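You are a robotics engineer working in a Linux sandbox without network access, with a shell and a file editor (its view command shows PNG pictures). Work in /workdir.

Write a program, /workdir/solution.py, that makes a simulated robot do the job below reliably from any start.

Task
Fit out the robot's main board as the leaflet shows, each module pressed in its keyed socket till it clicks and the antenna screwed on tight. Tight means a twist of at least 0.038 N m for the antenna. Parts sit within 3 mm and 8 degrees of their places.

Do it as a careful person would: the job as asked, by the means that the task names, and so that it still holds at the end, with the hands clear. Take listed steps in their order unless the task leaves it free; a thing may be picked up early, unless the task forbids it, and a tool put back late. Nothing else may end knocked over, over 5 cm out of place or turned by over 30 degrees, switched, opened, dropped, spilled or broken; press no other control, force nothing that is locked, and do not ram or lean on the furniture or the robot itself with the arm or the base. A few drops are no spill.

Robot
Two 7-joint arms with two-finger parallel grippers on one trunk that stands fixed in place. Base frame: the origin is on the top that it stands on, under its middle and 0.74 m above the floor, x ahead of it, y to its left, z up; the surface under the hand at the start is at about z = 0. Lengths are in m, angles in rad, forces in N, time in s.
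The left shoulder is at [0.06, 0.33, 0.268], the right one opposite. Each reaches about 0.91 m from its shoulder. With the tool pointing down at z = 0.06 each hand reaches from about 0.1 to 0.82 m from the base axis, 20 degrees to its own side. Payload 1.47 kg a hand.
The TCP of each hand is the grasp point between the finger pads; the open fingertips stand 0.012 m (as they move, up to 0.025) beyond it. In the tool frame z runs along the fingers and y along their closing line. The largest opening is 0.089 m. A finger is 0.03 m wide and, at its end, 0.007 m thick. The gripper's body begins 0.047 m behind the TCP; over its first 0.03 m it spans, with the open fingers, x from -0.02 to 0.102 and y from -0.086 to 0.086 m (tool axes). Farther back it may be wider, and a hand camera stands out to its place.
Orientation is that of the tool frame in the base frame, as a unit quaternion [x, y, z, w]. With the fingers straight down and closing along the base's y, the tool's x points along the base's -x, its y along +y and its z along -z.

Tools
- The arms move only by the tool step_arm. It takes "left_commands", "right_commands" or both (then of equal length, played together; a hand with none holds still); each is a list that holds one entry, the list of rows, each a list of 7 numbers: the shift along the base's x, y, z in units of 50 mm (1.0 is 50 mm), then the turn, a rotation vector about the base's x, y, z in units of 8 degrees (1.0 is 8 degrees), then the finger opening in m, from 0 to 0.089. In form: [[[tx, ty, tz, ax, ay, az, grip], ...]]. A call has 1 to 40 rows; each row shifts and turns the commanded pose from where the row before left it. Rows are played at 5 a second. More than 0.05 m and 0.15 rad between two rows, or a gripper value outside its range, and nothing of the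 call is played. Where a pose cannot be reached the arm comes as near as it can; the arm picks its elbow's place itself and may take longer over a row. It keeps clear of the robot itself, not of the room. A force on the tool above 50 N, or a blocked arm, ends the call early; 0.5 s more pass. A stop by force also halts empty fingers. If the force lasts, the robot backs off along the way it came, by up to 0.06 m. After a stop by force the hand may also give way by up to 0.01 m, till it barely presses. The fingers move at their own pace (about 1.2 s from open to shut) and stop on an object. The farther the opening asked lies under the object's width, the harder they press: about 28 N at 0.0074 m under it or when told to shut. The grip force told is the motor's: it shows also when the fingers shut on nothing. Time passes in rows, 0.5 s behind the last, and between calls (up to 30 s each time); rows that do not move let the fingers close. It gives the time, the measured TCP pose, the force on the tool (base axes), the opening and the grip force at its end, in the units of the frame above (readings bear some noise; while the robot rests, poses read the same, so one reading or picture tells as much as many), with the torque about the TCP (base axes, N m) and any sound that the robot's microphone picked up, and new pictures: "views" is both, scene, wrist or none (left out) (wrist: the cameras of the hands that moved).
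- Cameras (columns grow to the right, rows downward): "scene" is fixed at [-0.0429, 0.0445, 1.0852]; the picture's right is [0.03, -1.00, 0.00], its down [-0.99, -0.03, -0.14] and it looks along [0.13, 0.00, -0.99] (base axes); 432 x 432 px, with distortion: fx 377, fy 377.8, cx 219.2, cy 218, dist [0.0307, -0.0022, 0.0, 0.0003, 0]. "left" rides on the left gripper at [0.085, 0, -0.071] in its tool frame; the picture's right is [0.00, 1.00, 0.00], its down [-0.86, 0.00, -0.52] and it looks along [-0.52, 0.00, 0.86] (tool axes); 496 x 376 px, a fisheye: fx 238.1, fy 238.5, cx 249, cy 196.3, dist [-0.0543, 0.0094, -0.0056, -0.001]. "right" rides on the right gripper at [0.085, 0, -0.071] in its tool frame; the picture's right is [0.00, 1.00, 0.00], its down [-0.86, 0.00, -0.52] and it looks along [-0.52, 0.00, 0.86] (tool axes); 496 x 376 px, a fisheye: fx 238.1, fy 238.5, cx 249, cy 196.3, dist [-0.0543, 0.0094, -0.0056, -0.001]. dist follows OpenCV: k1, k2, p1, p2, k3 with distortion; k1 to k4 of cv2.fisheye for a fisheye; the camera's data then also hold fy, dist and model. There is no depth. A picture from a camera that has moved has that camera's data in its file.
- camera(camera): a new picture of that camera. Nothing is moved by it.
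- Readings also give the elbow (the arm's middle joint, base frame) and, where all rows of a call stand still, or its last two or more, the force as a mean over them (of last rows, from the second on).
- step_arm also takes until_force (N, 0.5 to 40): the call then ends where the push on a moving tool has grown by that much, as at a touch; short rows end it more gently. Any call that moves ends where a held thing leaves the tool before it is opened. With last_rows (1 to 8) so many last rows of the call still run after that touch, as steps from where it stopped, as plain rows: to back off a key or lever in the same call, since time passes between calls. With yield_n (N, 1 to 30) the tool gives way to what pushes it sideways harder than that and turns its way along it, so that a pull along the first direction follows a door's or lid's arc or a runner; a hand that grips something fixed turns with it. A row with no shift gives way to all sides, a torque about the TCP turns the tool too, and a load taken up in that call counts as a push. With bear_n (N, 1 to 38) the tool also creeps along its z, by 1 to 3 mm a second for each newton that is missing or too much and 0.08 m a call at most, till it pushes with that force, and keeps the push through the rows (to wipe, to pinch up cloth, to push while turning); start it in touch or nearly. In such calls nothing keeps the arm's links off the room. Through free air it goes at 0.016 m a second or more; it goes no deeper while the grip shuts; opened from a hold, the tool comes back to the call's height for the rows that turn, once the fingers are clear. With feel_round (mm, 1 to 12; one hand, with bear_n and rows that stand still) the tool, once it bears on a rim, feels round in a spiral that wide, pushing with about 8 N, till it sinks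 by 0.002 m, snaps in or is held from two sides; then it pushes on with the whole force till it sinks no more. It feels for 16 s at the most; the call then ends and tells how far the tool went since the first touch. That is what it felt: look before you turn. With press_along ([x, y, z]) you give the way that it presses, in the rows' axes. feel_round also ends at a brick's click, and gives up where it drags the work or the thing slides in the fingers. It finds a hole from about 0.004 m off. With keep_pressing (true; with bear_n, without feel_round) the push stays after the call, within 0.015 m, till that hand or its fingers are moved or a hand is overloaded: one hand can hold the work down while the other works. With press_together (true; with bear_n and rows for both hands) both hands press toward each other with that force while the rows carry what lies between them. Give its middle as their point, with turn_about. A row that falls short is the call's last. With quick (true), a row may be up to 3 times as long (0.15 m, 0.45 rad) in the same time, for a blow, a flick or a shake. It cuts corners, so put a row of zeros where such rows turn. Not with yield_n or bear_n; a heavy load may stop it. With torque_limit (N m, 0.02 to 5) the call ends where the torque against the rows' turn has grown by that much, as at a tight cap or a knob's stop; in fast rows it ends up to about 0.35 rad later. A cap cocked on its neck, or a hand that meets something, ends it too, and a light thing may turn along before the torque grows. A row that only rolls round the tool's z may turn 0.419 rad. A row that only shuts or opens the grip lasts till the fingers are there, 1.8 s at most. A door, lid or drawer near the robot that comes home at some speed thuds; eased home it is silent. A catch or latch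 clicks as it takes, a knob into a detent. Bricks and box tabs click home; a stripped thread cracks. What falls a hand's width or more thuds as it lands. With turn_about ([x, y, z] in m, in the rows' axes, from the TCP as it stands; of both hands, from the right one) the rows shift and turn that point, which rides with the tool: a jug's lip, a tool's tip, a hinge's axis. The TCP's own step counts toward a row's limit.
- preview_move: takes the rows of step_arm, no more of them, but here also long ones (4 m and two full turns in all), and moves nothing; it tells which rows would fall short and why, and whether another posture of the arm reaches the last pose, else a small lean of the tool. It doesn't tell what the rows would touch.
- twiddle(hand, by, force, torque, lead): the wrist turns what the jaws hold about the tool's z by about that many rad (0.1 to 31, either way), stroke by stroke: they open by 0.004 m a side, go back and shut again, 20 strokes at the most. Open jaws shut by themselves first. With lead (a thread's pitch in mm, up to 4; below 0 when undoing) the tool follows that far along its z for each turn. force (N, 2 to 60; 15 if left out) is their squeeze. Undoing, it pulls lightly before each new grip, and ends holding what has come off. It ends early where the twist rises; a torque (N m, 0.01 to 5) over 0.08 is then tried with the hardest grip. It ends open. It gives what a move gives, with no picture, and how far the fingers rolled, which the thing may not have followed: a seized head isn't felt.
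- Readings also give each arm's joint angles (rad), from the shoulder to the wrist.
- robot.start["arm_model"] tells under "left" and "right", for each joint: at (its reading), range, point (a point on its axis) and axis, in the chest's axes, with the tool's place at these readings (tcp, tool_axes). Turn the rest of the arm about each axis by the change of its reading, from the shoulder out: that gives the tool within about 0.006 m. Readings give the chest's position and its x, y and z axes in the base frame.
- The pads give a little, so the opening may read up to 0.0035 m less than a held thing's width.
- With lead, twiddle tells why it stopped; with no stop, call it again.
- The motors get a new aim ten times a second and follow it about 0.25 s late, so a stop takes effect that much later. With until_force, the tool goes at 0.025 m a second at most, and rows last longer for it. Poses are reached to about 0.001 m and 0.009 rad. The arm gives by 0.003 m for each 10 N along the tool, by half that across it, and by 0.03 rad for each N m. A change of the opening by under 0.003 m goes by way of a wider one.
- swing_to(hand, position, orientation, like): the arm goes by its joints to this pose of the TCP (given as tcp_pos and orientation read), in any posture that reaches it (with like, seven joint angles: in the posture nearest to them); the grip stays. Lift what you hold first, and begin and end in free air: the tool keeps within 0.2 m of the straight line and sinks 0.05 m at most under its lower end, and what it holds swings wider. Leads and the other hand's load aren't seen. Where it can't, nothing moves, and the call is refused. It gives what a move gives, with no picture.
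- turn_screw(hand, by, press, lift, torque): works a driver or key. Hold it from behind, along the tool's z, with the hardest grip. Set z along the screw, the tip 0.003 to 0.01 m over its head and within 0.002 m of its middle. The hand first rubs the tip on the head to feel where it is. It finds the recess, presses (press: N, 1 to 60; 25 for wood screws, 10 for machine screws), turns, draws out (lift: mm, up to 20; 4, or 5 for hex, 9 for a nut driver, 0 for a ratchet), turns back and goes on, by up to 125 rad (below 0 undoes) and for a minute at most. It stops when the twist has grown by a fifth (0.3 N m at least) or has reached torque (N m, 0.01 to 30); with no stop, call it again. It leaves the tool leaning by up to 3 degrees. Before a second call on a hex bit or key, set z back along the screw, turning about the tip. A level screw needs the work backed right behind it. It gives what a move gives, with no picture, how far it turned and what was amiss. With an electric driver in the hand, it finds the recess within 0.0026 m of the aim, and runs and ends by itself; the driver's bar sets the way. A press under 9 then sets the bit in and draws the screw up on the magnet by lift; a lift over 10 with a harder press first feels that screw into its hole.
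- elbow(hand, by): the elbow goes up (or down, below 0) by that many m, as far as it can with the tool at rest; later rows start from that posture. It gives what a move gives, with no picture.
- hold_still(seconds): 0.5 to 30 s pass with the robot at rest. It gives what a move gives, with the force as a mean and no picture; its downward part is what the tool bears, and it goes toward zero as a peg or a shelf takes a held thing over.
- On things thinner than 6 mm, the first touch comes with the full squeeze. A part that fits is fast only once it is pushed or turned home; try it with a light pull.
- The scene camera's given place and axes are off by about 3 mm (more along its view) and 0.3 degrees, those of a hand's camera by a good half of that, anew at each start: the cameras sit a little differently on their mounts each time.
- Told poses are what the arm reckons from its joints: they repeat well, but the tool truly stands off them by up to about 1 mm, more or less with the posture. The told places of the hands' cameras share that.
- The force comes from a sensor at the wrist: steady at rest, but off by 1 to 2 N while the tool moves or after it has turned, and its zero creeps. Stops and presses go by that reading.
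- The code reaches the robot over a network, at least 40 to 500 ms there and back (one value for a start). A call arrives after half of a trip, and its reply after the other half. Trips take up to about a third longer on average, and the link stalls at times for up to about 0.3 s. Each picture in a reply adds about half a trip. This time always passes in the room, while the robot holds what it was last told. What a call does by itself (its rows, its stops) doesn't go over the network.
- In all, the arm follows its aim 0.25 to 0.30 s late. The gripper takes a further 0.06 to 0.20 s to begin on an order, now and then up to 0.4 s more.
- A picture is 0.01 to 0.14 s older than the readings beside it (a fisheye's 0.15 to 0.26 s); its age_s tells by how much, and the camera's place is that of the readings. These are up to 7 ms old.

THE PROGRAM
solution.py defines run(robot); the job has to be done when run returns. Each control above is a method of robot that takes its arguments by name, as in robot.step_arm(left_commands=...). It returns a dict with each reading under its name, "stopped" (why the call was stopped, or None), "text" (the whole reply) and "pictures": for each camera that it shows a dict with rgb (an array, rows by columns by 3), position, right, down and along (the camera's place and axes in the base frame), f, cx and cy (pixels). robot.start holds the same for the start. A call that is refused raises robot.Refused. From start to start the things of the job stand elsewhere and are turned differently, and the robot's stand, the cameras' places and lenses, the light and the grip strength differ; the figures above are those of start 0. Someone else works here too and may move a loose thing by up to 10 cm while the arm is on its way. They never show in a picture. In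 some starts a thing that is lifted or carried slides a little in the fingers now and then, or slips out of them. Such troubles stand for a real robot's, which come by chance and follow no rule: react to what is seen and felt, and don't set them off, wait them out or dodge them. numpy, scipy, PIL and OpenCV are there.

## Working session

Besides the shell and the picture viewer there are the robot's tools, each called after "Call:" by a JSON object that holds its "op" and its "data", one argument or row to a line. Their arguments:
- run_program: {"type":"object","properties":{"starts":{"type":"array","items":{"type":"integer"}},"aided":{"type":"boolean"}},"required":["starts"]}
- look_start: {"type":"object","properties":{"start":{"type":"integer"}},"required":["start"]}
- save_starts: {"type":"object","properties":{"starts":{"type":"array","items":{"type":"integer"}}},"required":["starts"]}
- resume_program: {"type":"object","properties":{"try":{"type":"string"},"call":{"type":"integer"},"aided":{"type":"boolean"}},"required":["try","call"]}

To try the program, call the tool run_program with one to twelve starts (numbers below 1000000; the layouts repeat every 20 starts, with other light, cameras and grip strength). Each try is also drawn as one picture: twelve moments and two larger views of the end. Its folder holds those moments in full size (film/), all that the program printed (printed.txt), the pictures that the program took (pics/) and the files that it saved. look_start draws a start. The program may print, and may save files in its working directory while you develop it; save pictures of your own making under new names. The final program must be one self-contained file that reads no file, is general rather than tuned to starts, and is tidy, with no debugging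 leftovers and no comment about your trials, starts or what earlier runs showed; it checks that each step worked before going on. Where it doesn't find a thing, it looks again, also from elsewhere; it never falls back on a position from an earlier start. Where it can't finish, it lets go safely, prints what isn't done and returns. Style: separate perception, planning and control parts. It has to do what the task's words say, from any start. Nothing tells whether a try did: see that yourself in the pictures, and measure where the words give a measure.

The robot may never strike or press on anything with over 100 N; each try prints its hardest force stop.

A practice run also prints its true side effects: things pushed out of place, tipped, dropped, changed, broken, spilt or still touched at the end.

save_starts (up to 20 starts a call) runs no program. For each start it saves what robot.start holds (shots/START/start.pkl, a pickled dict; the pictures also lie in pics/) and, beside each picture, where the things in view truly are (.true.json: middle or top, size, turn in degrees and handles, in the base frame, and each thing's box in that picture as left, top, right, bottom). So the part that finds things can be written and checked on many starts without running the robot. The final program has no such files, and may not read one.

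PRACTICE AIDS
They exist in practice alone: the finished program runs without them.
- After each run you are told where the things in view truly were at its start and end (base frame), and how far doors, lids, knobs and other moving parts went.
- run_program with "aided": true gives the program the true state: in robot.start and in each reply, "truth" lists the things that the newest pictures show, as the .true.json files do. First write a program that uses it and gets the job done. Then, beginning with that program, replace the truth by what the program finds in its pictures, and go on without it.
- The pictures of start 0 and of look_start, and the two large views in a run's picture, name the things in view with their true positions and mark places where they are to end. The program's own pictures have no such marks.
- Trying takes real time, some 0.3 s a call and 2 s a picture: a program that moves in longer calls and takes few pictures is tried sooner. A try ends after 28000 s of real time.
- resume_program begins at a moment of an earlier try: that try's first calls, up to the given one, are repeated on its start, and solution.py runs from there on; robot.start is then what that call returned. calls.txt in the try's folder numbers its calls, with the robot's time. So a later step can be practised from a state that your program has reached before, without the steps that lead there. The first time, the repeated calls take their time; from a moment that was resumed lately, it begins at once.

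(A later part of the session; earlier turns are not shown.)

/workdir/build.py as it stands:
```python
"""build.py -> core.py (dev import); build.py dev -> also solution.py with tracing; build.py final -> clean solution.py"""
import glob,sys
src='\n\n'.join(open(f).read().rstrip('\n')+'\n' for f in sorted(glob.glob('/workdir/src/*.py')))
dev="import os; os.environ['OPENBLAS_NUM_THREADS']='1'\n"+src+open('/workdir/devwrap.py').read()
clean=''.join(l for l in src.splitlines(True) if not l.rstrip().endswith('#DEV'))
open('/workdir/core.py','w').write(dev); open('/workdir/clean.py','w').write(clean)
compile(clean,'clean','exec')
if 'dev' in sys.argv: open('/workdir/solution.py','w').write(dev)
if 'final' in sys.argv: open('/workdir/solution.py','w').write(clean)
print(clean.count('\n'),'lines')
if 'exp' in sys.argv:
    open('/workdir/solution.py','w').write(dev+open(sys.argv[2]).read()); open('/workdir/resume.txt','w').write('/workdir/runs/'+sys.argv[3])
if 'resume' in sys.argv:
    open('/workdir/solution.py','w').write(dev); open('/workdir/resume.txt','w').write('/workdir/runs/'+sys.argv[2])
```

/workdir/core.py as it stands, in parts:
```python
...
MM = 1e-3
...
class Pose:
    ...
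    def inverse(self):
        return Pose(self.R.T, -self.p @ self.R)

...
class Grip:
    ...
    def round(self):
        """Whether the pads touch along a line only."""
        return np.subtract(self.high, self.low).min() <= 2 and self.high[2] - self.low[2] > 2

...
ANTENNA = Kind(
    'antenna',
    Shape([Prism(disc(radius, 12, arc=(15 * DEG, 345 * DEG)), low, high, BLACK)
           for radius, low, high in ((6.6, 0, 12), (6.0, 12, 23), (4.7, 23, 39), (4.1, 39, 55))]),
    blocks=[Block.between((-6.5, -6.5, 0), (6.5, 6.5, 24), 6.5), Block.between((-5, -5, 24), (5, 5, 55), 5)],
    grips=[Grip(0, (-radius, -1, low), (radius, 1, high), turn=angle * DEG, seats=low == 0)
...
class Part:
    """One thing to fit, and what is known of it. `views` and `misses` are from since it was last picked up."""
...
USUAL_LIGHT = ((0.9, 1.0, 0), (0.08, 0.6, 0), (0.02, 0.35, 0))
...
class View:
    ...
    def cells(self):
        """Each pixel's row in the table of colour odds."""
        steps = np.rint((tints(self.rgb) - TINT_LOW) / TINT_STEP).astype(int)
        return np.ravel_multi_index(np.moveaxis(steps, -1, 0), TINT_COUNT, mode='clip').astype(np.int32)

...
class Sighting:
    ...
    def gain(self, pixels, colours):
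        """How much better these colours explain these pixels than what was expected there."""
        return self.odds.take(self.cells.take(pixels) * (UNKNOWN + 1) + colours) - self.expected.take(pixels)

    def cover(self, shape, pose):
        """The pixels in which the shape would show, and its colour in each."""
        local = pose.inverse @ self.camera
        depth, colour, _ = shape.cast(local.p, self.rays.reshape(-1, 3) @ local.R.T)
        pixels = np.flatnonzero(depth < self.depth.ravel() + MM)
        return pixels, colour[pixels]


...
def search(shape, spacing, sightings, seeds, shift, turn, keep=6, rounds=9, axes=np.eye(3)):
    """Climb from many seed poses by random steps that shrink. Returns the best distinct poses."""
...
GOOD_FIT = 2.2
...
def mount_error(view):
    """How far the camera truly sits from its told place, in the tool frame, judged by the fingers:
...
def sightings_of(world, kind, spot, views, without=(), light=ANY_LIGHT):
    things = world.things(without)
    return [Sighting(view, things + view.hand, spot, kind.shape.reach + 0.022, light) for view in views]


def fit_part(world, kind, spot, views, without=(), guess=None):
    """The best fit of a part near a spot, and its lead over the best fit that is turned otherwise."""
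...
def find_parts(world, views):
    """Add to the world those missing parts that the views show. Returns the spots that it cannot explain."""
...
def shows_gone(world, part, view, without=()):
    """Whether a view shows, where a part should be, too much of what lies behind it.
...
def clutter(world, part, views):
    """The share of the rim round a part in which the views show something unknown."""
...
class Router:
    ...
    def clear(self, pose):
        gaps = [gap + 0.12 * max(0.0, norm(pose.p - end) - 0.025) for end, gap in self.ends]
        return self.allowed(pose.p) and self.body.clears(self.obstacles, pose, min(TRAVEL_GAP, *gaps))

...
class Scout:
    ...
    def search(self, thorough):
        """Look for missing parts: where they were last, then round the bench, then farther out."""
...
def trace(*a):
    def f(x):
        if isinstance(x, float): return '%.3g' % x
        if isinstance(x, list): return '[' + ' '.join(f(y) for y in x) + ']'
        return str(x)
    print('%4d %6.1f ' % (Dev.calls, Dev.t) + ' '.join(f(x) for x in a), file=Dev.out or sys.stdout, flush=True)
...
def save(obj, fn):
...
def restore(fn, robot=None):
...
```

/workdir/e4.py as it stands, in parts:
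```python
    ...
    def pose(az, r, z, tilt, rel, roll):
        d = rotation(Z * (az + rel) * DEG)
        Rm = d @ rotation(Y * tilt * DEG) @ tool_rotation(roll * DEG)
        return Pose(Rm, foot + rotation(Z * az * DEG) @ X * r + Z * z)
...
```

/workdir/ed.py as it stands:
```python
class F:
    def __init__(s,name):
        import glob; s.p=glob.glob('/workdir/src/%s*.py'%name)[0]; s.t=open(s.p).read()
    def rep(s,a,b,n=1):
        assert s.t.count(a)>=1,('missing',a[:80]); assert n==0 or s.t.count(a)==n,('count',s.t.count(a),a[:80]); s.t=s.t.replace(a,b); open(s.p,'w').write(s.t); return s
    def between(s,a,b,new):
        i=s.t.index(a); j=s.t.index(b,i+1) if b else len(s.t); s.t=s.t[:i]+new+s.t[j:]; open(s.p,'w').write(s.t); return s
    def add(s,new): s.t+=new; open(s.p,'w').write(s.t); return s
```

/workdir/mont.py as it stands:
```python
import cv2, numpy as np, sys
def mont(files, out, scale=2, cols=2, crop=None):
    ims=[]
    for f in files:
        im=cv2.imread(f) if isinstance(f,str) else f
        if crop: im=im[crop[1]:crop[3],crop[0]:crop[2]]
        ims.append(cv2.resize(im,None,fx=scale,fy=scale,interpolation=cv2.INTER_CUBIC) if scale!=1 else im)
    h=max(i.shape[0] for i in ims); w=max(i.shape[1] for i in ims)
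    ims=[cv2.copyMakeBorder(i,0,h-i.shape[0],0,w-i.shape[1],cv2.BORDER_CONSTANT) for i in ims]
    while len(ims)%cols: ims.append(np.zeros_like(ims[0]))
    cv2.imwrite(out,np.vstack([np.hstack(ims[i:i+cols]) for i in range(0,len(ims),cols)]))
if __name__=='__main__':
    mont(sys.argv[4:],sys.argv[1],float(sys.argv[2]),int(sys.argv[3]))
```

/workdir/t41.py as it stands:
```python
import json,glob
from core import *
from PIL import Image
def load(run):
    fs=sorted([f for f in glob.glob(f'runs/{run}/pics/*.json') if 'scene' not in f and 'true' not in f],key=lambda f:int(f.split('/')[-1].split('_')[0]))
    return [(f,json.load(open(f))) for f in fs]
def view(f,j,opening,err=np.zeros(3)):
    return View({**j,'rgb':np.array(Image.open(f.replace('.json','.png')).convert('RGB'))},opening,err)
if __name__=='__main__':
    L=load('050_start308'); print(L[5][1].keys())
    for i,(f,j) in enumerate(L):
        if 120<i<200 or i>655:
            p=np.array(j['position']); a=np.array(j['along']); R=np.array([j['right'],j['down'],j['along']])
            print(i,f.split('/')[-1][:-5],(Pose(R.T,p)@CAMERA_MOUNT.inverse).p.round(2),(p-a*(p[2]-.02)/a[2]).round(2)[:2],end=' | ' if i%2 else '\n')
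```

```bash
cd /workdir; cat > t42.py <<'E'
from t41 import *
L=load('050_start308')
job,_,T=restore('runs/048_start228/ck_0442.pkl'); W=job.world
print(W.bench.p,[ (p.kind.name[:3],p.seat) for p in W.parts])
W.parts=[p for p in W.parts if p.kind is not ANTENNA]
errs=[mount_error(view(*L[i],0.01)) for i in (131,134,135,155)]; print(np.array(errs)/MM)
err=np.median(errs,axis=0)
V={i:view(*L[i],0.01,err) for i in list(range(130,140))+[155,156,157,165,166,188]}
save((W,V),'w308.pkl')
from mont import mont
mont([L[i][0].replace('.json','.png') for i in (131,134,135,136,155,157)],'v/a.png',1,3)
for ids in ((131,132,133),(134,135,136),(155,156,157)):
    W.parts=[p for p in W.parts if p.kind is not ANTENNA]
    print(ids); leads=find_parts(W,[V[i] for i in ids]); print([p.middle for p in W.parts if p.kind is ANTENNA])
E
python3 t42.py | cut -c1-120 | head -70
```

```text
[0.3289 0.0498 0.0008] [('ant', 0), ('cap', 1), ('dri', 2), ('dri', 3), ('rel', 0), ('dri', 1), ('fus', 0), ('dri', 0), 
[[-8.0982  3.6354  7.8547]
 [-8.7349 -0.7612  8.3485]
 [-1.077   2.6286  2.3893]
 [-1.9304  2.7246  3.4424]]
(131, 132, 133)
   0    0.0    spot [0.352 0.04 ] 1.93 []
   0    0.0    spot [ 0.292 -0.196] 1.71 [('ant', -338, -0.3)]
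   0    0.0    spot [0.304 0.044] 1.5 []
   0    0.0    spot [ 0.372 -0.024] 1.23 [('ant', 146, 0.1)]
   0    0.0    spot [0.276 0.156] 1.14 []
   0    0.0    spot [0.372 0.068] 1.12 []
   0    0.0    spot [ 0.344 -0.032] 1.1 [('ant', -389, -0.5)]
   0    0.0    spot [ 0.428 -0.036] 1.06 [('ant', -2472, -3.6)]
   0    0.0    spot [0.276 0.172] 1.03 []
   0    0.0    spot [0.324 0.132] 1.02 []
   0    0.0    spot [0.408 0.024] 1.02 []
   0    0.0    spot [0.396 0.   ] 0.98 [('ant', -1810, -0.9)]
   0    0.0    spot [0.324 0.012] 0.92 [('ant', -1913, -1.2)]
   0    0.0    spot [ 0.5   -0.008] 0.84 []
   0    0.0    spot [0.492 0.032] 0.77 []
   0    0.0    spot [0.304 0.008] 0.69 [('ant', -2322, -2.2)]
   0    0.0    spot [ 0.38  -0.084] 0.69 [('ant', -11273, -4.6)]
   0    0.0    spot [0.356 0.156] 0.65 []
   0    0.0    spot [ 0.416 -0.088] 0.62 [('ant', -9046, -4.4)]
[]
(134, 135, 136)
   0    0.0    spot [ 0.3   -0.028] 3.32 []
   0    0.0    spot [ 0.304 -0.048] 3 []
   0    0.0    spot [ 0.288 -0.204] 2.62 [('ant', 3912, 1.0)]
   0    0.0    spot [ 0.308 -0.076] 1.3 [('ant', -613, -0.9)]
   0    0.0    spot [ 0.404 -0.196] 1.23 []
   0    0.0    spot [ 0.26 -0.02] 1.15 []
   0    0.0    spot [ 0.364 -0.196] 1.15 []
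   0    0.0    spot [0.26 0.  ] 1.12 []
   0    0.0    spot [ 0.364 -0.248] 1.05 [('ant', -8280, -4.0)]
   0    0.0    spot [ 0.292 -0.164] 0.9 [('ant', -11499, -2.1)]
   0    0.0    spot [ 0.404 -0.24 ] 0.9 []
   0    0.0    spot [ 0.32 -0.1 ] 0.81 [('ant', -14538, -4.3)]
   0    0.0    spot [ 0.36  -0.136] 0.74 []
   0    0.0    spot [ 0.348 -0.1  ] 0.7 []
[]
(155, 156, 157)
   0    0.0    spot [ 0.304 -0.016] 2.88 [('ant', -688, -2.2)]
   0    0.0    spot [ 0.312 -0.048] 2.87 [('ant', 1804, 1.0)]
   0    0.0    spot [ 0.3   -0.196] 1.94 [('ant', 5207, 1.1)]
   0    0.0    spot [ 0.348 -0.048] 1.83 []
   0    0.0    spot [0.264 0.016] 1.6 []
   0    0.0    spot [ 0.368 -0.028] 1.59 []
   0    0.0    spot [0.484 0.084] 1.02 []
   0    0.0    spot [0.4   0.012] 0.98 []
   0    0.0    spot [ 0.396 -0.06 ] 0.8 []
   0    0.0    spot [ 0.512 -0.02 ] 0.79 []
   0    0.0    spot [ 0.416 -0.06 ] 0.77 []
   0    0.0    spot [ 0.264 -0.024] 0.75 [('ant', -860, -2.6)]
   0    0.0    spot [0.452 0.036] 0.68 []
   0    0.0    spot [ 0.368 -0.1  ] 0.66 []
[]
```

View /workdir/v/a.png

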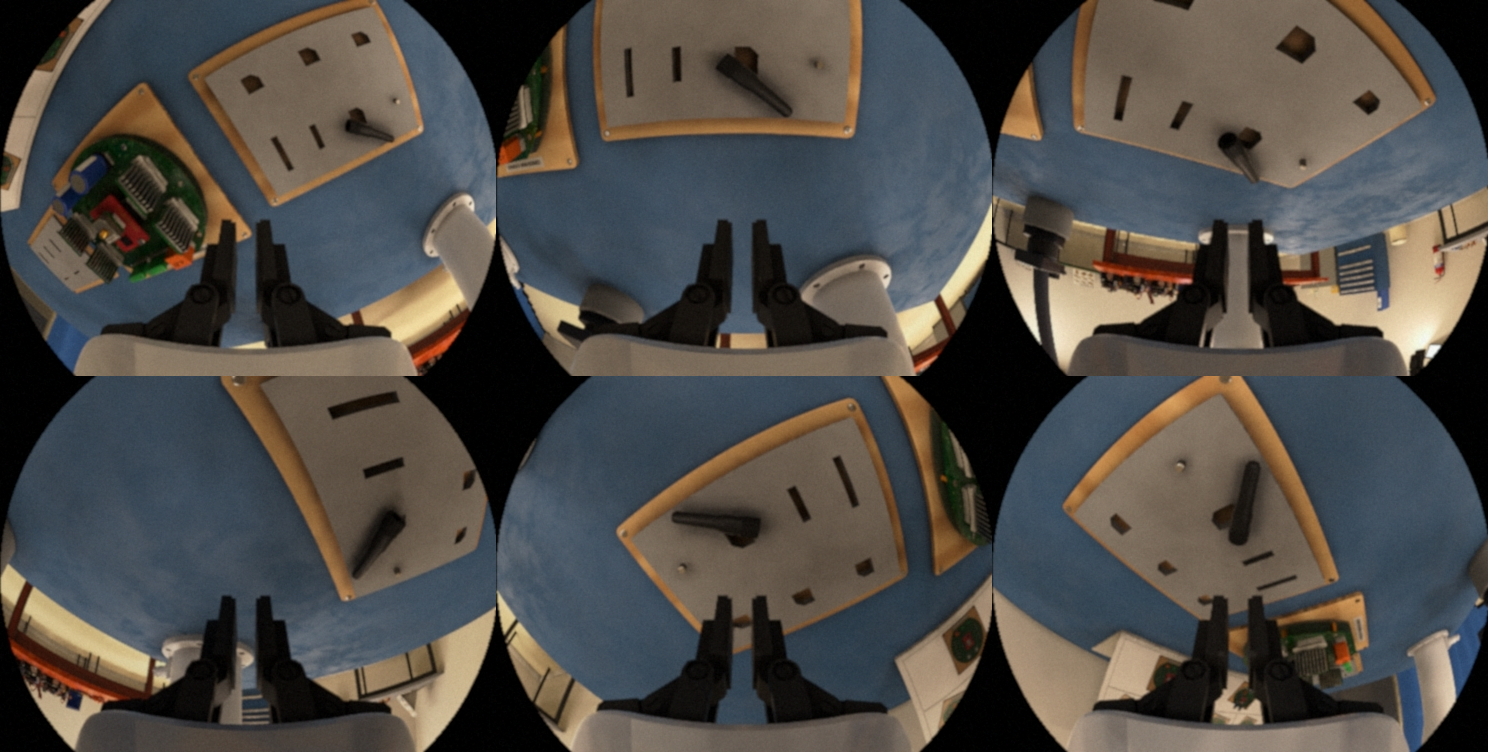

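```bash
cd /workdir; grep -n "mount_error" src/7*.py; cat > t43.py <<'E'
from t41 import *
L=load('050_start308')
W,_=restore('w308.pkl'); W.parts=[p for p in W.parts if p.kind is not ANTENNA]
left=[i for i,(f,j) in enumerate(L) if 'left' in f]
errs=[mount_error(view(*L[i],0.0888)) for i in left[:3]]; print((np.array(errs)/MM).round(1))
err=np.median(errs,axis=0)
for ids in ((131,132,133),(134,135,136),(155,156,157),(165,166,188)):
    vs=[view(*L[i],0.01,err) for i in ids]
    fit,_=fit_part(W,ANTENNA,np.array([.295,-.2,.016]),vs); print(ids,'q %.1f'%fit.quality,fit.area,fit.pose(ANTENNA.shape.middle).round(3),fit.pose.R[:,2].round(2))
    part=Part(ANTENNA,fit.pose); W.parts.append(part); print('   clutter %.2f'%clutter(W,part,vs),[bool(shows_gone(W,part,v)) for v in vs]); W.parts.remove(part)
    for s in sightings_of(W,ANTENNA,part.middle,vs,(),USUAL_LIGHT)[:2]:
        px,col=s.cover(ANTENNA.shape,fit.pose); g=s.gain(px,col); h,w=s.cells.shape
        rgb=s.view.rgb[s.top:s.top+h,s.left:s.left+w].reshape(-1,3)
        print('     ',[('%.2f'%m.mean(),np.median(rgb[px[m]],axis=0).round().tolist()) for m in (g<-1,(g>=-1)&(g<2),g>=2) if m.any()])
E
python3 t43.py | cut -c1-170
```

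```text
src/70_arm.py:41:        self.biases, self.mount_errors = [], []
src/70_arm.py:55:            if len(self.mount_errors) < 7 and self.width > WIDEST_OPENING - 2 * MM or not self.mount_errors:
src/70_arm.py:56:                self.mount_errors.append(mount_error(View(picture, self.width)))
src/70_arm.py:57:            self.view = View(picture, self.width, np.median(self.mount_errors, axis=0))
[[ 0.7  1.8 -0.2]
 [ 0.7  1.8 -0.2]
 [ 0.6  1.8 -0.3]]
(131, 132, 133) q -0.1 1051 [ 0.286 -0.208  0.019] [-0.64 -0.75 -0.19]
   0    0.0       bare antenna share 0.41 of 362, gain -1.4
   0    0.0       bare antenna share 0.57 of 154, gain -1.7
   clutter 0.03 [False, True, False]
      [('0.17', [55.0, 49.0, 43.0]), ('0.53', [45.0, 40.0, 34.0]), ('0.30', [26.0, 22.0, 18.0])]
      [('0.46', [85.0, 76.0, 67.0]), ('0.30', [41.0, 36.0, 31.0]), ('0.23', [26.0, 22.0, 19.0])]
(134, 135, 136) q 1.8 3597 [ 0.286 -0.209  0.018] [-0.63 -0.77 -0.12]
   0    0.0       bare antenna share 0.19 of 897, gain -0.1
   0    0.0       bare antenna share 0.14 of 1280, gain 0.7
   clutter 0.03 [False, False, False]
      [('0.01', [58.0, 52.0, 46.0]), ('0.36', [36.0, 32.0, 28.0]), ('0.63', [25.0, 22.0, 18.0])]
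      [('0.28', [64.0, 59.0, 52.0]), ('0.36', [43.0, 40.0, 34.0]), ('0.36', [14.0, 12.0, 9.0])]
(155, 156, 157) q 2.0 4373 [ 0.285 -0.209  0.017] [-0.64 -0.77 -0.04]
   clutter 0.01 [False, False, False]
      [('0.02', [65.0, 58.0, 50.0]), ('0.40', [37.0, 33.0, 29.0]), ('0.58', [24.0, 20.0, 17.0])]
      [('0.05', [62.0, 52.0, 46.0]), ('0.42', [43.0, 36.0, 31.0]), ('0.52', [25.0, 21.0, 16.0])]
(165, 166, 188) q 2.4 2149 [ 0.285 -0.209  0.017] [-0.63 -0.77 -0.01]
   clutter 0.00 [False, False, False]
      []
      [('0.03', [59.0, 53.0, 46.0]), ('0.28', [36.0, 32.0, 27.0]), ('0.69', [24.0, 20.0, 17.0])]
```

```bash
cd /workdir; python3 - <<'E'
import glob,re,numpy as np
rows=[]
for f in glob.glob('runs/04[678]_*/trace.txt'):
    for l in open(f):
        m=re.search(r"spot \[\s*(-?[\d.]+)\s+(-?[\d.]+)\s*\].*\('ant', (-?\d+), (-?[\d.]+)\)",l)
        if m and float(m[4])>0.2: rows.append((f[5:17],round(float(m[1]),2),round(float(m[2]),2),float(m[4])))
import collections
by=collections.defaultdict(list)
for r in rows: by[r[0]].append(r[1:])
from core import restore,Pose
for run,v in by.items():
    W=restore(sorted(glob.glob(f'runs/{run}/ck_*'))[-1])[0].world
    loc=[(W.bench.inverse(np.array([x,y,0]))[:2].round(2).tolist(),q) for x,y,q in v]
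    on=[q for p,q in loc if np.hypot(*p)<.1]
    print(run,'board',len(on),max(on,default=0),'off',sorted({(tuple(p),q) for p,q in loc if np.hypot(*p)>=.1},key=lambda t:-t[1])[:22])
E
```

```text
048_start229 board 12 2.8 off [((-0.11, 0.04), 4.0), ((-0.11, -0.04), 3.6), ((0.41, 0.15), 1.8), ((0.41, 0.15), 1.7), ((0.41, 0.15), 1.2), ((0.41, 0.15), 1.0), ((0.41, 0.15), 0.8), ((0.41, 0.15), 0.6)]
048_start225 board 0 0 off [((0.11, 0.2), 3.3)]
047_start209 board 0 0 off [((-0.11, -0.02), 3.8), ((-0.11, -0.18), 3.1)]
048_start223 board 2 2.4 off []
047_start205 board 1 2.3 off [((-0.12, -0.08), 4.2), ((-0.44, -0.36), 3.8), ((-0.49, 0.12), 3.8), ((0.11, -0.0), 3.7), ((-0.14, -0.0), 3.1), ((0.15, 0.38), 0.6)]
048_start220 board 0 0 off [((-0.16, 0.16), 4.1), ((-0.17, 0.16), 3.5)]
047_start203 board 46 3.2 off [((0.11, 0.05), 2.8), ((0.1, -0.02), 0.7)]
```

```bash
cd /workdir; python3 - <<'E'
from ed import F
F('34').rep('''    """Whether a fit is good enough to go by. Standing on the mat, the antenna mirrors it and shows more faintly."""
    faint = kind is ANTENNA and abs(fit.pose.R[2, 2]) > 0.9 and fit.pose(kind.hull)[:, 2].min() < 3 * MM
    return fit.quality > (GOOD_FIT / 2 if faint else GOOD_FIT)
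''','''    """Whether a fit is good enough to go by. The antenna mirrors what is round it, and so may show faintly;
    but down on the mat or the trays there is nothing to mistake for it."""
    unmistakable = kind is ANTENNA and fit.pose(kind.hull)[:, 2].min() < 15 * MM
    return fit.quality > (GOOD_FIT / 2 if unmistakable else GOOD_FIT)
''')
E
python3 build.py; cat > t44.py <<'E'
from t41 import *
import core,sys
L=load('050_start308')
W,_=restore('w308.pkl')
err=np.array([.7,1.8,-.2])*MM
seen=[]
real=core.convinces
def spy(kind,fit):
    m=W.bench.inverse(fit.pose(kind.shape.middle)); seen.append((round(fit.quality,1),(m/MM).round().astype(int).tolist(),bool(real(kind,fit)),bool(fit.pose(kind.hull)[:,2].min()<.015))); return False
core.convinces=spy; core.trace=lambda *a:None
groups=[[134,135,136],[155,156,157],[158,159,160],list(range(164,178)),[187,188,189]] if sys.argv[1]=='a' else [list(range(i,i+4)) for i in range(200,640,44)]
t=time.time()
for ids in groups:
    ids=[i for i in ids if 'left' in L[i][0]]
    W.parts=[p for p in W.parts if p.kind is not ANTENNA]; seen.clear()
    find_parts(W,[view(*L[i],0.01,err) for i in ids])
    print(ids[:1],len(seen),'low:',sorted([s[:3] for s in seen if s[3]],reverse=True)[:3],flush=True)
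    if time.time()-t>110: break
E
(python3 t44.py a > o1.txt 2>&1 & python3 t44.py b > o2.txt 2>&1; wait); cat o1.txt o2.txt | cut -c1-170
```

```text
2964 lines
[134] 4 low: [(1.4, [259, -43, 17], True), (-1.4, [231, -31, 21], False), (-3.2, [173, -13, 15], False)]
[155] 4 low: [(1.9, [259, -44, 16], True)]
[158] 4 low: [(-5.2, [-141, 87, 6], False)]
[164] 7 low: [(1.6, [259, -44, 16], True), (-3.0, [-100, -37, 9], False)]
[187] 5 low: [(1.7, [259, -44, 16], True), (-4.8, [90, 71, 24], False), (-5.6, [84, 50, 16], False)]
[200] 8 low: [(-3.3, [260, -45, 23], False), (-3.4, [-30, 95, 22], False), (-3.6, [54, 78, 19], False)]
[244] 3 low: [(0.7, [260, -44, 15], False), (-4.4, [287, 87, 7], False), (-4.5, [90, 101, 25], False)]
[288] 6 low: [(-3.2, [-177, 42, 37], False), (-3.5, [-59, 107, 27], False), (-4.1, [-182, -54, 15], False)]
[332] 5 low: [(0.3, [258, -45, 18], False), (-2.6, [227, -24, 22], False), (-4.2, [173, -35, 18], False)]
[376] 0 low: []
[420] 5 low: []
[464] 8 low: [(-2.0, [-35, 79, 26], False), (-2.2, [9, 86, 25], False), (-2.2, [-22, 83, 26], False)]
[] 0 low: []
[552] 9 low: [(2.6, [243, -46, 24], True), (2.2, [235, -39, 28], True), (-1.1, [-17, 77, 28], False)]
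[596] 5 low: [(-0.6, [229, -27, 26], False), (-3.0, [257, -41, 20], False), (-3.7, [29, 112, 10], False)]
```

```bash
cd /workdir; python3 build.py final; python3 unused.py; cp solution.py final_v4.py; diff final_v3.py final_v4.py
```

```text
2964 lines
once: ['__add__', '__call__', '__matmul__', 'numpy', 'run']
attr never loaded: []
undefined: set()
long: []
1268,1270c1268,1271
<     """Whether a fit is good enough to go by. Standing on the mat, the antenna mirrors it and shows more faintly."""
<     faint = kind is ANTENNA and abs(fit.pose.R[2, 2]) > 0.9 and fit.pose(kind.hull)[:, 2].min() < 3 * MM
<     return fit.quality > (GOOD_FIT / 2 if faint else GOOD_FIT)
---
>     """Whether a fit is good enough to go by. The antenna mirrors what is round it, and so may show faintly;
>     but down on the mat or the trays there is nothing to mistake for it."""
>     unmistakable = kind is ANTENNA and fit.pose(kind.hull)[:, 2].min() < 15 * MM
>     return fit.quality > (GOOD_FIT / 2 if unmistakable else GOOD_FIT)
```

Call:
{"op": "run_program", "data": {
  "starts": [308,310,311,312,313,314,315,316,317,318,319],
  "aided": false
}}

```text
start 308: the program ran to its end; ended at 1006 s after 380 calls; force stops 0; side effects: none; picture: runs/051_start308/film.png
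truly, at the start (base frame, m): gyro module middle [0.175, 0.147, 0.008], turned 36.0 degrees; processor board middle [0.447, -0.2, 0.013], turned 92.0 degrees; fuse middle [0.308, 0.381, 0.018], turned 4.0 degrees; fuse middle [0.182, 0.062, 0.014], turned -166.0 degrees; relay middle [0.156, -0.245, 0.014], turned 30.0 degrees; capacitor middle [0.17, -0.051, 0.023], turned -65.0 degrees; capacitor middle [0.576, -0.203, 0.023], turned -65.0 degrees; driver card middle [0.241, 0.313, 0.023], turned -98.0 degrees; driver card middle [0.427, 0.19, 0.021], turned 178.0 degrees; driver card middle [0.435, 0.317, 0.006], turned 46.0 degrees; driver card middle [0.427, 0.367, 0.008], turned 0.0 degrees; radio module middle [0.106, -0.158, 0.013], turned 77.0 degrees; antenna middle [0.302, -0.249, 0.038], turned -90.0 degrees; leaflet middle [0.6, 0.115, 0.133], turned -79.0 degrees
truly, at the end (base frame, m): processor board middle [0.334, 0.05, 0.04], turned -90.0 degrees; fuse middle [0.27, 0.086, 0.04], turned 90.0 degrees; fuse middle [0.27, 0.05, 0.04], turned 90.0 degrees; relay middle [0.272, 0.014, 0.041], turned -90.0 degrees; capacitor middle [0.394, 0.026, 0.05], turned -89.0 degrees; capacitor middle [0.394, 0.074, 0.05], turned -90.0 degrees; driver card middle [0.355, 0.115, 0.047], turned -89.0 degrees; driver card middle [0.355, -0.013, 0.048], turned -89.0 degrees; driver card middle [0.305, -0.014, 0.047], turned -90.0 degrees; driver card middle [0.305, 0.114, 0.047], turned -90.0 degrees; radio module middle [0.342, 0.05, 0.06], turned -93.0 degrees; antenna middle [0.343, 0.051, 0.095], turned 9.0 degrees
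The gyro module is in its place.
Setback: something nearby has moved.
The processor board is in its place.
The relay is in its place.
The fuse is in its place.
The fuse is in its place.
The capacitor is in its place.
The capacitor is in its place.
The driver card is in its place.
Setback: the driver card has slid in the fingers.
The driver card is in its place.
The driver card is in its place.
The driver card is in its place.
The radio module is in its place.
The antenna is in its place.
The main board is fitted out.

start 310: the program ran to its end; ended at 1542 s after 513 calls; force stops 0; side effects: none; picture: runs/051_start310/film.png
truly, at the start (base frame, m): gyro module middle [0.359, -0.192, 0.012], turned 150.0 degrees; processor board middle [0.206, -0.17, 0.014], turned -1.0 degrees; fuse middle [0.401, 0.229, 0.004], turned -100.0 degrees; fuse middle [0.253, 0.34, 0.004], turned 16.0 degrees; relay middle [0.287, -0.166, 0.014], turned 134.0 degrees; capacitor middle [0.438, -0.381, 0.023], turned 25.0 degrees; capacitor middle [0.397, -0.284, 0.023], turned 177.0 degrees; driver card middle [0.186, 0.173, 0.023], turned -68.0 degrees; driver card middle [0.195, 0.084, 0.021], turned -172.0 degrees; driver card middle [0.084, -0.027, 0.021], turned 157.0 degrees; radio module middle [0.234, -0.397, 0.013], turned -150.0 degrees; antenna middle [0.252, -0.349, 0.038], turned -90.0 degrees; leaflet middle [0.574, -0.084, 0.133], turned -97.0 degrees
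truly, at the end (base frame, m): processor board middle [0.284, -0.05, 0.04], turned -90.0 degrees; fuse middle [0.22, -0.05, 0.041], turned -90.0 degrees; fuse middle [0.22, -0.014, 0.041], turned 91.0 degrees; relay middle [0.222, -0.086, 0.041], turned -91.0 degrees; capacitor middle [0.344, -0.074, 0.05], turned -89.0 degrees; capacitor middle [0.344, -0.026, 0.05], turned -88.0 degrees; driver card middle [0.255, 0.014, 0.048], turned -89.0 degrees; driver card middle [0.305, 0.014, 0.047], turned -90.0 degrees; driver card middle [0.305, -0.114, 0.047], turned -90.0 degrees; driver card middle [0.255, -0.114, 0.047], turned -90.0 degrees; radio module middle [0.292, -0.05, 0.06], turned -93.0 degrees; antenna middle [0.292, -0.05, 0.094], turned -77.0 degrees
The gyro module is in its place.
The processor board is in its place.
The relay is in its place.
Setback: the fuse is not as it was seen before.
The fuse is in its place.
The fuse is in its place.
The capacitor is in its place.
The capacitor is in its place.
The driver card is in its place.
The driver card is in its place.
Setback: the driver card has slipped out of the fingers.
The driver card is in its place.
The driver card is in its place.
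The radio module is in its place.
Setback: the antenna has slipped out of the fingers.
Setback: the antenna has slid in the fingers.
The antenna is in its place.
The main board is fitted out.

start 311: the program ran to its end; ended at 1185 s after 398 calls; force stops 0; side effects: none; picture: runs/051_start311/film.png
truly, at the start (base frame, m): gyro module middle [0.359, 0.066, 0.008], turned -54.0 degrees; processor board middle [0.422, -0.263, 0.015], turned -90.0 degrees; fuse middle [0.485, -0.075, 0.014], turned 85.0 degrees; fuse middle [0.476, 0.104, 0.014], turned 179.0 degrees; relay middle [0.268, -0.465, 0.014], turned -129.0 degrees; capacitor middle [0.132, -0.216, 0.023], turned 94.0 degrees; capacitor middle [0.316, -0.166, 0.016], turned 0.0 degrees; driver card middle [0.093, 0.219, 0.021], turned -125.0 degrees; driver card middle [0.438, 0.314, 0.021], turned -81.0 degrees; driver card middle [0.142, 0.208, 0.021], turned 169.0 degrees; driver card middle [0.46, 0.158, 0.021], turned 154.0 degrees; radio module middle [0.479, -0.347, 0.013], turned -64.0 degrees; antenna middle [0.302, -0.349, 0.038], turned -90.0 degrees; leaflet middle [0.628, -0.038, 0.133], turned -97.0 degrees
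truly, at the end (base frame, m): processor board middle [0.334, -0.05, 0.04], turned -90.0 degrees; fuse middle [0.27, -0.05, 0.04], turned 90.0 degrees; fuse middle [0.27, -0.014, 0.04], turned -90.0 degrees; relay middle [0.272, -0.086, 0.041], turned -89.0 degrees; capacitor middle [0.394, -0.026, 0.05], turned -91.0 degrees; capacitor middle [0.394, -0.074, 0.05], turned -89.0 degrees; driver card middle [0.305, 0.014, 0.047], turned -90.0 degrees; driver card middle [0.354, -0.113, 0.048], turned -90.0 degrees; driver card middle [0.305, -0.113, 0.048], turned -90.0 degrees; driver card middle [0.356, 0.014, 0.048], turned -90.0 degrees; radio module middle [0.342, -0.05, 0.06], turned -92.0 degrees; antenna middle [0.342, -0.05, 0.095], turned -164.0 degrees
The gyro module is in its place.
Setback: the processor board has slipped out of the fingers.
The processor board is in its place.
The relay is in its place.
The fuse is in its place.
The fuse is in its place.
The capacitor is in its place.
The capacitor is in its place.
The driver card is in its place.
Setback: the driver card has slipped out of the fingers.
The driver card is in its place.
The driver card is in its place.
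The driver card is in its place.
The radio module is in its place.
The antenna is in its place.
The main board is fitted out.

start 312: the program ran to its end; ended at 944 s after 524 calls; force stops 0; side effects: none; picture: runs/051_start312/film.png
truly, at the start (base frame, m): gyro module middle [0.379, -0.189, 0.012], turned -52.0 degrees; processor board middle [0.159, -0.429, 0.013], turned -68.0 degrees; fuse middle [0.192, 0.075, 0.014], turned 5.0 degrees; fuse middle [0.2, 0.013, 0.014], turned -160.0 degrees; relay middle [0.499, -0.188, 0.014], turned -4.0 degrees; capacitor middle [0.539, -0.373, 0.023], turned -116.0 degrees; capacitor middle [0.2, -0.254, 0.023], turned -102.0 degrees; driver card middle [0.291, 0.072, 0.021], turned -115.0 degrees; driver card middle [0.154, 0.147, 0.021], turned -119.0 degrees; driver card middle [0.448, 0.067, 0.021], turned 29.0 degrees; driver card middle [0.352, 0.327, 0.021], turned 50.0 degrees; radio module middle [0.152, -0.089, 0.013], turned 100.0 degrees; antenna middle [0.302, -0.349, 0.038], turned -90.0 degrees; leaflet middle [0.599, 0.056, 0.133], turned -86.0 degrees
truly, at the end (base frame, m): processor board middle [0.334, -0.05, 0.04], turned -90.0 degrees; fuse middle [0.27, -0.014, 0.04], turned 90.0 degrees; fuse middle [0.27, -0.05, 0.04], turned -90.0 degrees; relay middle [0.272, -0.086, 0.041], turned -90.0 degrees; capacitor middle [0.394, -0.074, 0.05], turned -89.0 degrees; capacitor middle [0.394, -0.026, 0.05], turned -90.0 degrees; driver card middle [0.305, 0.013, 0.048], turned -90.0 degrees; driver card middle [0.355, -0.115, 0.048], turned -90.0 degrees; driver card middle [0.355, 0.014, 0.047], turned -90.0 degrees; driver card middle [0.305, -0.113, 0.048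], turned -90.0 degrees; radio module middle [0.342, -0.05, 0.06], turned -93.0 degrees; antenna middle [0.341, -0.051, 0.095], turned 4.0 degrees
The gyro module is in its place.
The processor board is in its place.
The relay is in its place.
The fuse is in its place.
The fuse is in its place.
Setback: there is nowhere to bring the capacitor.
Setback: there is nowhere to bring the capacitor.
Setback: there is nowhere to bring the capacitor.
Setback: there is nowhere to bring the capacitor.
The capacitor is in its place.
The capacitor is in its place.
The driver card is in its place.
The driver card is in its place.
The driver card is in its place.
The driver card is in its place.
The radio module is in its place.
The antenna is in its place.
The main board is fitted out.

start 313: the program ran to its end; ended at 1473 s after 576 calls; force stops 0; side effects: none; picture: runs/051_start313/film.png
truly, at the start (base frame, m): gyro module middle [0.404, 0.054, 0.008], turned -106.0 degrees; processor board middle [0.476, -0.358, 0.013], turned 2.0 degrees; fuse middle [0.074, 0.11, 0.014], turned -1.0 degrees; fuse middle [0.408, 0.221, 0.014], turned 26.0 degrees; relay middle [0.097, -0.422, 0.014], turned 65.0 degrees; capacitor middle [0.28, -0.459, 0.023], turned -31.0 degrees; capacitor middle [0.153, -0.361, 0.012], turned 81.0 degrees; driver card middle [0.148, 0.136, 0.021], turned -43.0 degrees; driver card middle [0.42, 0.001, 0.021], turned 3.0 degrees; driver card middle [0.403, -0.076, 0.021], turned 44.0 degrees; driver card middle [0.313, 0.025, 0.008], turned 90.0 degrees; radio module middle [0.408, -0.305, 0.013], turned 163.0 degrees; antenna middle [0.252, -0.399, 0.038], turned -90.0 degrees; leaflet middle [0.574, -0.069, 0.133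], turned -100.0 degrees
truly, at the end (base frame, m): fuse middle [0.22, -0.063, 0.042], turned -91.0 degrees; relay middle [0.222, -0.136, 0.041], turned -90.0 degrees; driver card middle [0.255, -0.164, 0.048], turned -90.0 degrees; driver card middle [0.256, -0.037, 0.048], turned -90.0 degrees
The gyro module is in its place.
The processor board is in its place.
The relay is in its place.
Setback: the fuse has slipped out of the fingers.
The fuse is in its place.
Setback: the fingers shut to 0 mm on the fuse, not as planned.
Setback: the fuse has slipped out of the fingers.
Setback: the fuse has slipped out of the fingers.
The fuse is in its place.
The capacitor is in its place.
Setback: the capacitor has slipped out of the fingers.
The capacitor is in its place.
Setback: the driver card has slid in the fingers.
The driver card is in its place.
The driver card is in its place.
The driver card is in its place.
Setback: the driver card has slipped out of the fingers.
The driver card is in its place.
The radio module is in its place.
The antenna is in its place.
The main board is fitted out.

start 314: the program ran to its end; ended at 1479 s after 590 calls; force stops 0; side effects: none; picture: runs/051_start314/film.png
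truly, at the start (base frame, m): gyro module middle [0.195, 0.366, 0.008], turned -176.0 degrees; processor board middle [0.132, -0.223, 0.013], turned -95.0 degrees; fuse middle [0.234, 0.477, 0.005], turned 51.0 degrees; fuse middle [0.205, 0.255, 0.014], turned 3.0 degrees; relay middle [0.314, 0.022, 0.013], turned -172.0 degrees; capacitor middle [0.217, -0.005, 0.012], turned 76.0 degrees; capacitor middle [0.211, -0.154, 0.012], turned 83.0 degrees; driver card middle [0.437, 0.43, 0.006], turned 128.0 degrees; driver card middle [0.267, 0.268, 0.021], turned 105.0 degrees; driver card middle [0.462, 0.274, 0.021], turned 175.0 degrees; driver card middle [0.195, 0.496, 0.021], turned -39.0 degrees; radio module middle [0.452, 0.055, 0.013], turned 113.0 degrees; antenna middle [0.302, -0.149, 0.038], turned -90.0 degrees; leaflet middle [0.628, 0.099, 0.133], turned -104.0 degrees
truly, at the end (base frame, m): processor board middle [0.334, 0.15, 0.04], turned -90.0 degrees; fuse middle [0.27, 0.185, 0.042], turned -90.0 degrees; fuse middle [0.27, 0.15, 0.04], turned 90.0 degrees; relay middle [0.271, 0.114, 0.041], turned -92.0 degrees; capacitor middle [0.394, 0.126, 0.05], turned -88.0 degrees; capacitor middle [0.394, 0.174, 0.05], turned -89.0 degrees; driver card middle [0.355, 0.086, 0.047], turned -90.0 degrees; driver card middle [0.305, 0.087, 0.047], turned -90.0 degrees; driver card middle [0.305, 0.214, 0.048], turned -89.0 degrees; driver card middle [0.355, 0.214, 0.047], turned -90.0 degrees; radio module middle [0.342, 0.15, 0.06], turned -92.0 degrees; antenna middle [0.342, 0.15, 0.094], turned 86.0 degrees
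The gyro module is in its place.
The processor board is in its place.
The relay is in its place.
The fuse is in its place.
The fuse is in its place.
The capacitor is in its place.
The capacitor is in its place.
The driver card is in its place.
Setback: the driver card has slipped out of the fingers.
The driver card is in its place.
Setback: the driver card has slipped out of the fingers.
Setback: the driver card has slid in the fingers.
The driver card is in its place.
Setback: the driver card has slid in the fingers.
The driver card is in its place.
The radio module is in its place.
The antenna is in its place.
The main board is fitted out.

start 315: the program ran to its end; ended at 833 s after 278 calls; force stops 0; side effects: none; picture: runs/051_start315/film.png
truly, at the start (base frame, m): gyro module middle [0.381, 0.17, 0.008], turned 35.0 degrees; processor board middle [0.38, -0.49, 0.013], turned -84.0 degrees; fuse middle [0.337, 0.296, 0.014], turned -19.0 degrees; fuse middle [0.279, 0.284, 0.014], turned 81.0 degrees; relay middle [0.376, -0.222, 0.014], turned 57.0 degrees; capacitor middle [0.442, -0.281, 0.023], turned 120.0 degrees; capacitor middle [0.381, 0.037, 0.023], turned -134.0 degrees; driver card middle [0.192, 0.039, 0.023], turned -90.0 degrees; driver card middle [0.261, 0.038, 0.025], turned 103.0 degrees; driver card middle [0.347, 0.25, 0.023], turned -16.0 degrees; driver card middle [0.12, -0.106, 0.021], turned -82.0 degrees; radio module middle [0.187, -0.416, 0.013], turned -75.0 degrees; antenna middle [0.252, -0.399, 0.038], turned -90.0 degrees; leaflet middle [0.537, -0.017, 0.133], turned -93.0 degrees
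truly, at the end (base frame, m): processor board middle [0.284, -0.1, 0.04], turned -90.0 degrees; fuse middle [0.22, -0.064, 0.04], turned 90.0 degrees; fuse middle [0.22, -0.1, 0.04], turned 90.0 degrees; relay middle [0.222, -0.136, 0.041], turned -90.0 degrees; capacitor middle [0.344, -0.124, 0.05], turned -88.0 degrees; capacitor middle [0.344, -0.076, 0.05], turned -89.0 degrees; driver card middle [0.255, -0.036, 0.047], turned -90.0 degrees; driver card middle [0.255, -0.165, 0.047], turned -89.0 degrees; driver card middle [0.305, -0.163, 0.047], turned -90.0 degrees; driver card middle [0.305, -0.036, 0.047], turned -90.0 degrees; radio module middle [0.292, -0.1, 0.06], turned -93.0 degrees; antenna middle [0.292, -0.101, 0.095], turned 3.0 degrees
The gyro module is in its place.
The processor board is in its place.
The relay is in its place.
The fuse is in its place.
The fuse is in its place.
The capacitor is in its place.
The capacitor is in its place.
The driver card is in its place.
The driver card is in its place.
The driver card is in its place.
The driver card is in its place.
The radio module is in its place.
The antenna is in its place.
The main board is fitted out.

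start 316: the program ran to its end; ended at 2331 s after 748 calls; force stops 0; side effects: none; picture: runs/051_start316/film.png
truly, at the start (base frame, m): gyro module middle [0.324, 0.164, 0.008], turned 120.0 degrees; processor board middle [0.043, -0.583, 0.013], turned -39.0 degrees; fuse middle [-0.04, -0.124, 0.014], turned -30.0 degrees; fuse middle [0.326, -0.137, 0.014], turned -11.0 degrees; relay middle [0.127, -0.49, 0.011], turned -31.0 degrees; capacitor middle [0.138, -0.392, 0.014], turned 58.0 degrees; capacitor middle [0.34, -0.628, 0.023], turned -164.0 degrees; driver card middle [0.154, -0.124, 0.008], turned 90.0 degrees; driver card middle [0.357, -0.08, 0.021], turned 134.0 degrees; driver card middle [0.456, -0.036, 0.021], turned -109.0 degrees; driver card middle [0.21, -0.372, 0.008], turned 90.0 degrees; radio module middle [0.311, -0.63, 0.011], turned 0.0 degrees; antenna middle [0.202, -0.549, 0.038], turned -90.0 degrees; leaflet middle [0.505, -0.296, 0.133], turned -92.0 degrees
truly, at the end (base frame, m): processor board middle [0.234, -0.25, 0.04], turned -90.0 degrees; fuse middle [0.17, -0.214, 0.04], turned -90.0 degrees; fuse middle [0.17, -0.25, 0.041], turned -91.0 degrees; relay middle [0.172, -0.286, 0.041], turned -91.0 degrees; capacitor middle [0.294, -0.274, 0.05], turned -88.0 degrees; capacitor middle [0.294, -0.226, 0.05], turned -88.0 degrees; driver card middle [0.256, -0.313, 0.048], turned -89.0 degrees; driver card middle [0.255, -0.185, 0.047], turned -90.0 degrees; driver card middle [0.205, -0.186, 0.047], turned -90.0 degrees; driver card middle [0.205, -0.313, 0.048], turned -90.0 degrees; radio module middle [0.4, 0.121, 0.013], turned 0.0 degrees; antenna middle [0.202, -0.549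, 0.038], turned -90.0 degrees
The gyro module is in its place.
Setback: the left arm was stopped on its way (out of reach).
The processor board is in its place.
Setback: the relay has slipped out of the fingers.
The relay is in its place.
The fuse is in its place.
The fuse is in its place.
The capacitor is in its place.
The capacitor is in its place.
The driver card is in its place.
The driver card is in its place.
The driver card is in its place.
Setback: the driver card has slid in the fingers.
The driver card is in its place.
Giving up: too many tries at the same step.
Not done: 1 x radio module, 1 x antenna, tightening the antenna.

start 317: the program ran to its end; ended at 876 s after 313 calls; force stops 0; side effects: none; picture: runs/051_start317/film.png
truly, at the start (base frame, m): gyro module middle [0.446, 0.187, 0.008], turned -128.0 degrees; processor board middle [0.088, -0.144, 0.013], turned -95.0 degrees; fuse middle [0.457, 0.292, 0.014], turned -19.0 degrees; fuse middle [0.197, 0.386, 0.014], turned -4.0 degrees; relay middle [0.463, -0.19, 0.014], turned -54.0 degrees; capacitor middle [0.44, 0.005, 0.023], turned 9.0 degrees; capacitor middle [0.455, 0.053, 0.023], turned -114.0 degrees; driver card middle [0.521, 0.383, 0.021], turned 24.0 degrees; driver card middle [0.287, 0.514, 0.006], turned -129.0 degrees; driver card middle [0.179, 0.217, 0.021], turned 133.0 degrees; driver card middle [0.466, 0.54, 0.021], turned 26.0 degrees; radio module middle [0.219, 0.012, 0.013], turned 48.0 degrees; antenna middle [0.302, -0.149, 0.038], turned -90.0 degrees; leaflet middle [0.609, 0.092, 0.133], turned -92.0 degrees
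truly, at the end (base frame, m): processor board middle [0.334, 0.15, 0.04], turned -90.0 degrees; fuse middle [0.27, 0.15, 0.04], turned 90.0 degrees; fuse middle [0.27, 0.186, 0.04], turned -90.0 degrees; relay middle [0.272, 0.114, 0.041], turned -90.0 degrees; capacitor middle [0.394, 0.174, 0.05], turned -90.0 degrees; capacitor middle [0.394, 0.126, 0.05], turned -89.0 degrees; driver card middle [0.305, 0.213, 0.048], turned -90.0 degrees; driver card middle [0.305, 0.086, 0.047], turned -90.0 degrees; driver card middle [0.355, 0.214, 0.048], turned -91.0 degrees; driver card middle [0.355, 0.086, 0.047], turned -89.0 degrees; radio module middle [0.342, 0.15, 0.06], turned -92.0 degrees; antenna middle [0.342, 0.15, 0.094], turned -136.0 degrees
The gyro module is in its place.
The processor board is in its place.
The relay is in its place.
The fuse is in its place.
The fuse is in its place.
The capacitor is in its place.
The capacitor is in its place.
The driver card is in its place.
The driver card is in its place.
The driver card is in its place.
The driver card is in its place.
The radio module is in its place.
The antenna is in its place.
The main board is fitted out.

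start 318: the program ran to its end; ended at 941 s after 294 calls; force stops 0; side effects: none; picture: runs/051_start318/film.png
truly, at the start (base frame, m): gyro module middle [0.342, -0.188, 0.012], turned 83.0 degrees; processor board middle [0.23, -0.239, 0.015], turned -32.0 degrees; fuse middle [0.188, 0.047, 0.014], turned 160.0 degrees; fuse middle [0.452, 0.169, 0.014], turned 144.0 degrees; relay middle [0.33, -0.429, 0.014], turned 30.0 degrees; capacitor middle [0.455, -0.304, 0.012], turned 3.0 degrees; capacitor middle [0.459, -0.22, 0.023], turned 60.0 degrees; driver card middle [0.112, 0.207, 0.021], turned 4.0 degrees; driver card middle [0.467, 0.337, 0.021], turned -16.0 degrees; driver card middle [0.472, -0.067, 0.021], turned -3.0 degrees; driver card middle [0.213, 0.325, 0.021], turned 130.0 degrees; radio module middle [0.158, -0.077, 0.013], turned -65.0 degrees; antenna middle [0.302, -0.349, 0.038], turned -90.0 degrees; leaflet middle [0.612, -0.019, 0.133], turned -93.0 degrees
truly, at the end (base frame, m): processor board middle [0.334, -0.05, 0.04], turned -90.0 degrees; capacitor middle [0.394, -0.074, 0.05], turned -90.0 degrees; capacitor middle [0.394, -0.026, 0.05], turned -90.0 degrees; driver card middle [0.305, 0.014, 0.047], turned -90.0 degrees; driver card middle [0.355, 0.013, 0.047], turned -89.0 degrees; driver card middle [0.356, -0.114, 0.048], turned -91.0 degrees; radio module middle [0.342, -0.05, 0.06], turned -93.0 degrees; antenna middle [0.341, -0.05, 0.095], turned -56.0 degrees
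The gyro module is in its place.
The processor board is in its place.
The relay is in its place.
The fuse is in its place.
The fuse is in its place.
The capacitor is in its place.
The capacitor is in its place.
The driver card is in its place.
The driver card is in its place.
The driver card is in its place.
The driver card is in its place.
The radio module is in its place.
The antenna is in its place.
The main board is fitted out.

start 319: the program ran to its end; ended at 1052 s after 356 calls; force stops 0; side effects: none; picture: runs/051_start319/film.png
truly, at the start (base frame, m): gyro module middle [0.281, 0.384, 0.008], turned -96.0 degrees; processor board middle [0.144, -0.124, 0.013], turned 156.0 degrees; fuse middle [0.413, 0.173, 0.014], turned 27.0 degrees; fuse middle [0.397, 0.094, 0.014], turned -50.0 degrees; relay middle [0.455, -0.344, 0.014], turned -19.0 degrees; capacitor middle [0.423, -0.289, 0.023], turned 52.0 degrees; capacitor middle [0.202, -0.392, 0.012], turned 100.0 degrees; driver card middle [0.428, 0.317, 0.021], turned 89.0 degrees; driver card middle [0.37, 0.248, 0.023], turned 92.0 degrees; driver card middle [0.419, -0.062, 0.021], turned -175.0 degrees; driver card middle [0.085, 0.078, 0.021], turned 43.0 degrees; radio module middle [0.402, -0.196, 0.013], turned -9.0 degrees; antenna middle [0.252, -0.299, 0.038], turned -90.0 degrees; leaflet middle [0.577, 0.061, 0.133], turned -79.0 degrees
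truly, at the end (base frame, m): processor board middle [0.284, 0.0, 0.04], turned -90.0 degrees; fuse middle [0.22, 0.036, 0.04], turned -90.0 degrees; fuse middle [0.22, 0.0, 0.04], turned -90.0 degrees; relay middle [0.222, -0.036, 0.041], turned -90.0 degrees; capacitor middle [0.344, 0.024, 0.05], turned -88.0 degrees; capacitor middle [0.344, -0.024, 0.05], turned -90.0 degrees; driver card middle [0.255, -0.064, 0.047], turned -90.0 degrees; driver card middle [0.305, 0.064, 0.047], turned -90.0 degrees; driver card middle [0.255, 0.064, 0.047], turned -89.0 degrees; driver card middle [0.305, -0.064, 0.047], turned -90.0 degrees; radio module middle [0.292, 0.0, 0.06], turned -90.0 degrees; antenna middle [0.292, 0.0, 0.094], turned -86.0 degrees
The gyro module is in its place.
The processor board is in its place.
The relay is in its place.
The fuse is in its place.
The fuse is in its place.
The capacitor is in its place.
The capacitor is in its place.
Setback: the driver card has slipped out of the fingers.
The driver card is in its place.
The driver card is in its place.
Setback: the driver card has slid in the fingers.
The driver card is in its place.
The driver card is in its place.
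The radio module is in its place.
The antenna is in its place.
The main board is fitted out.
```

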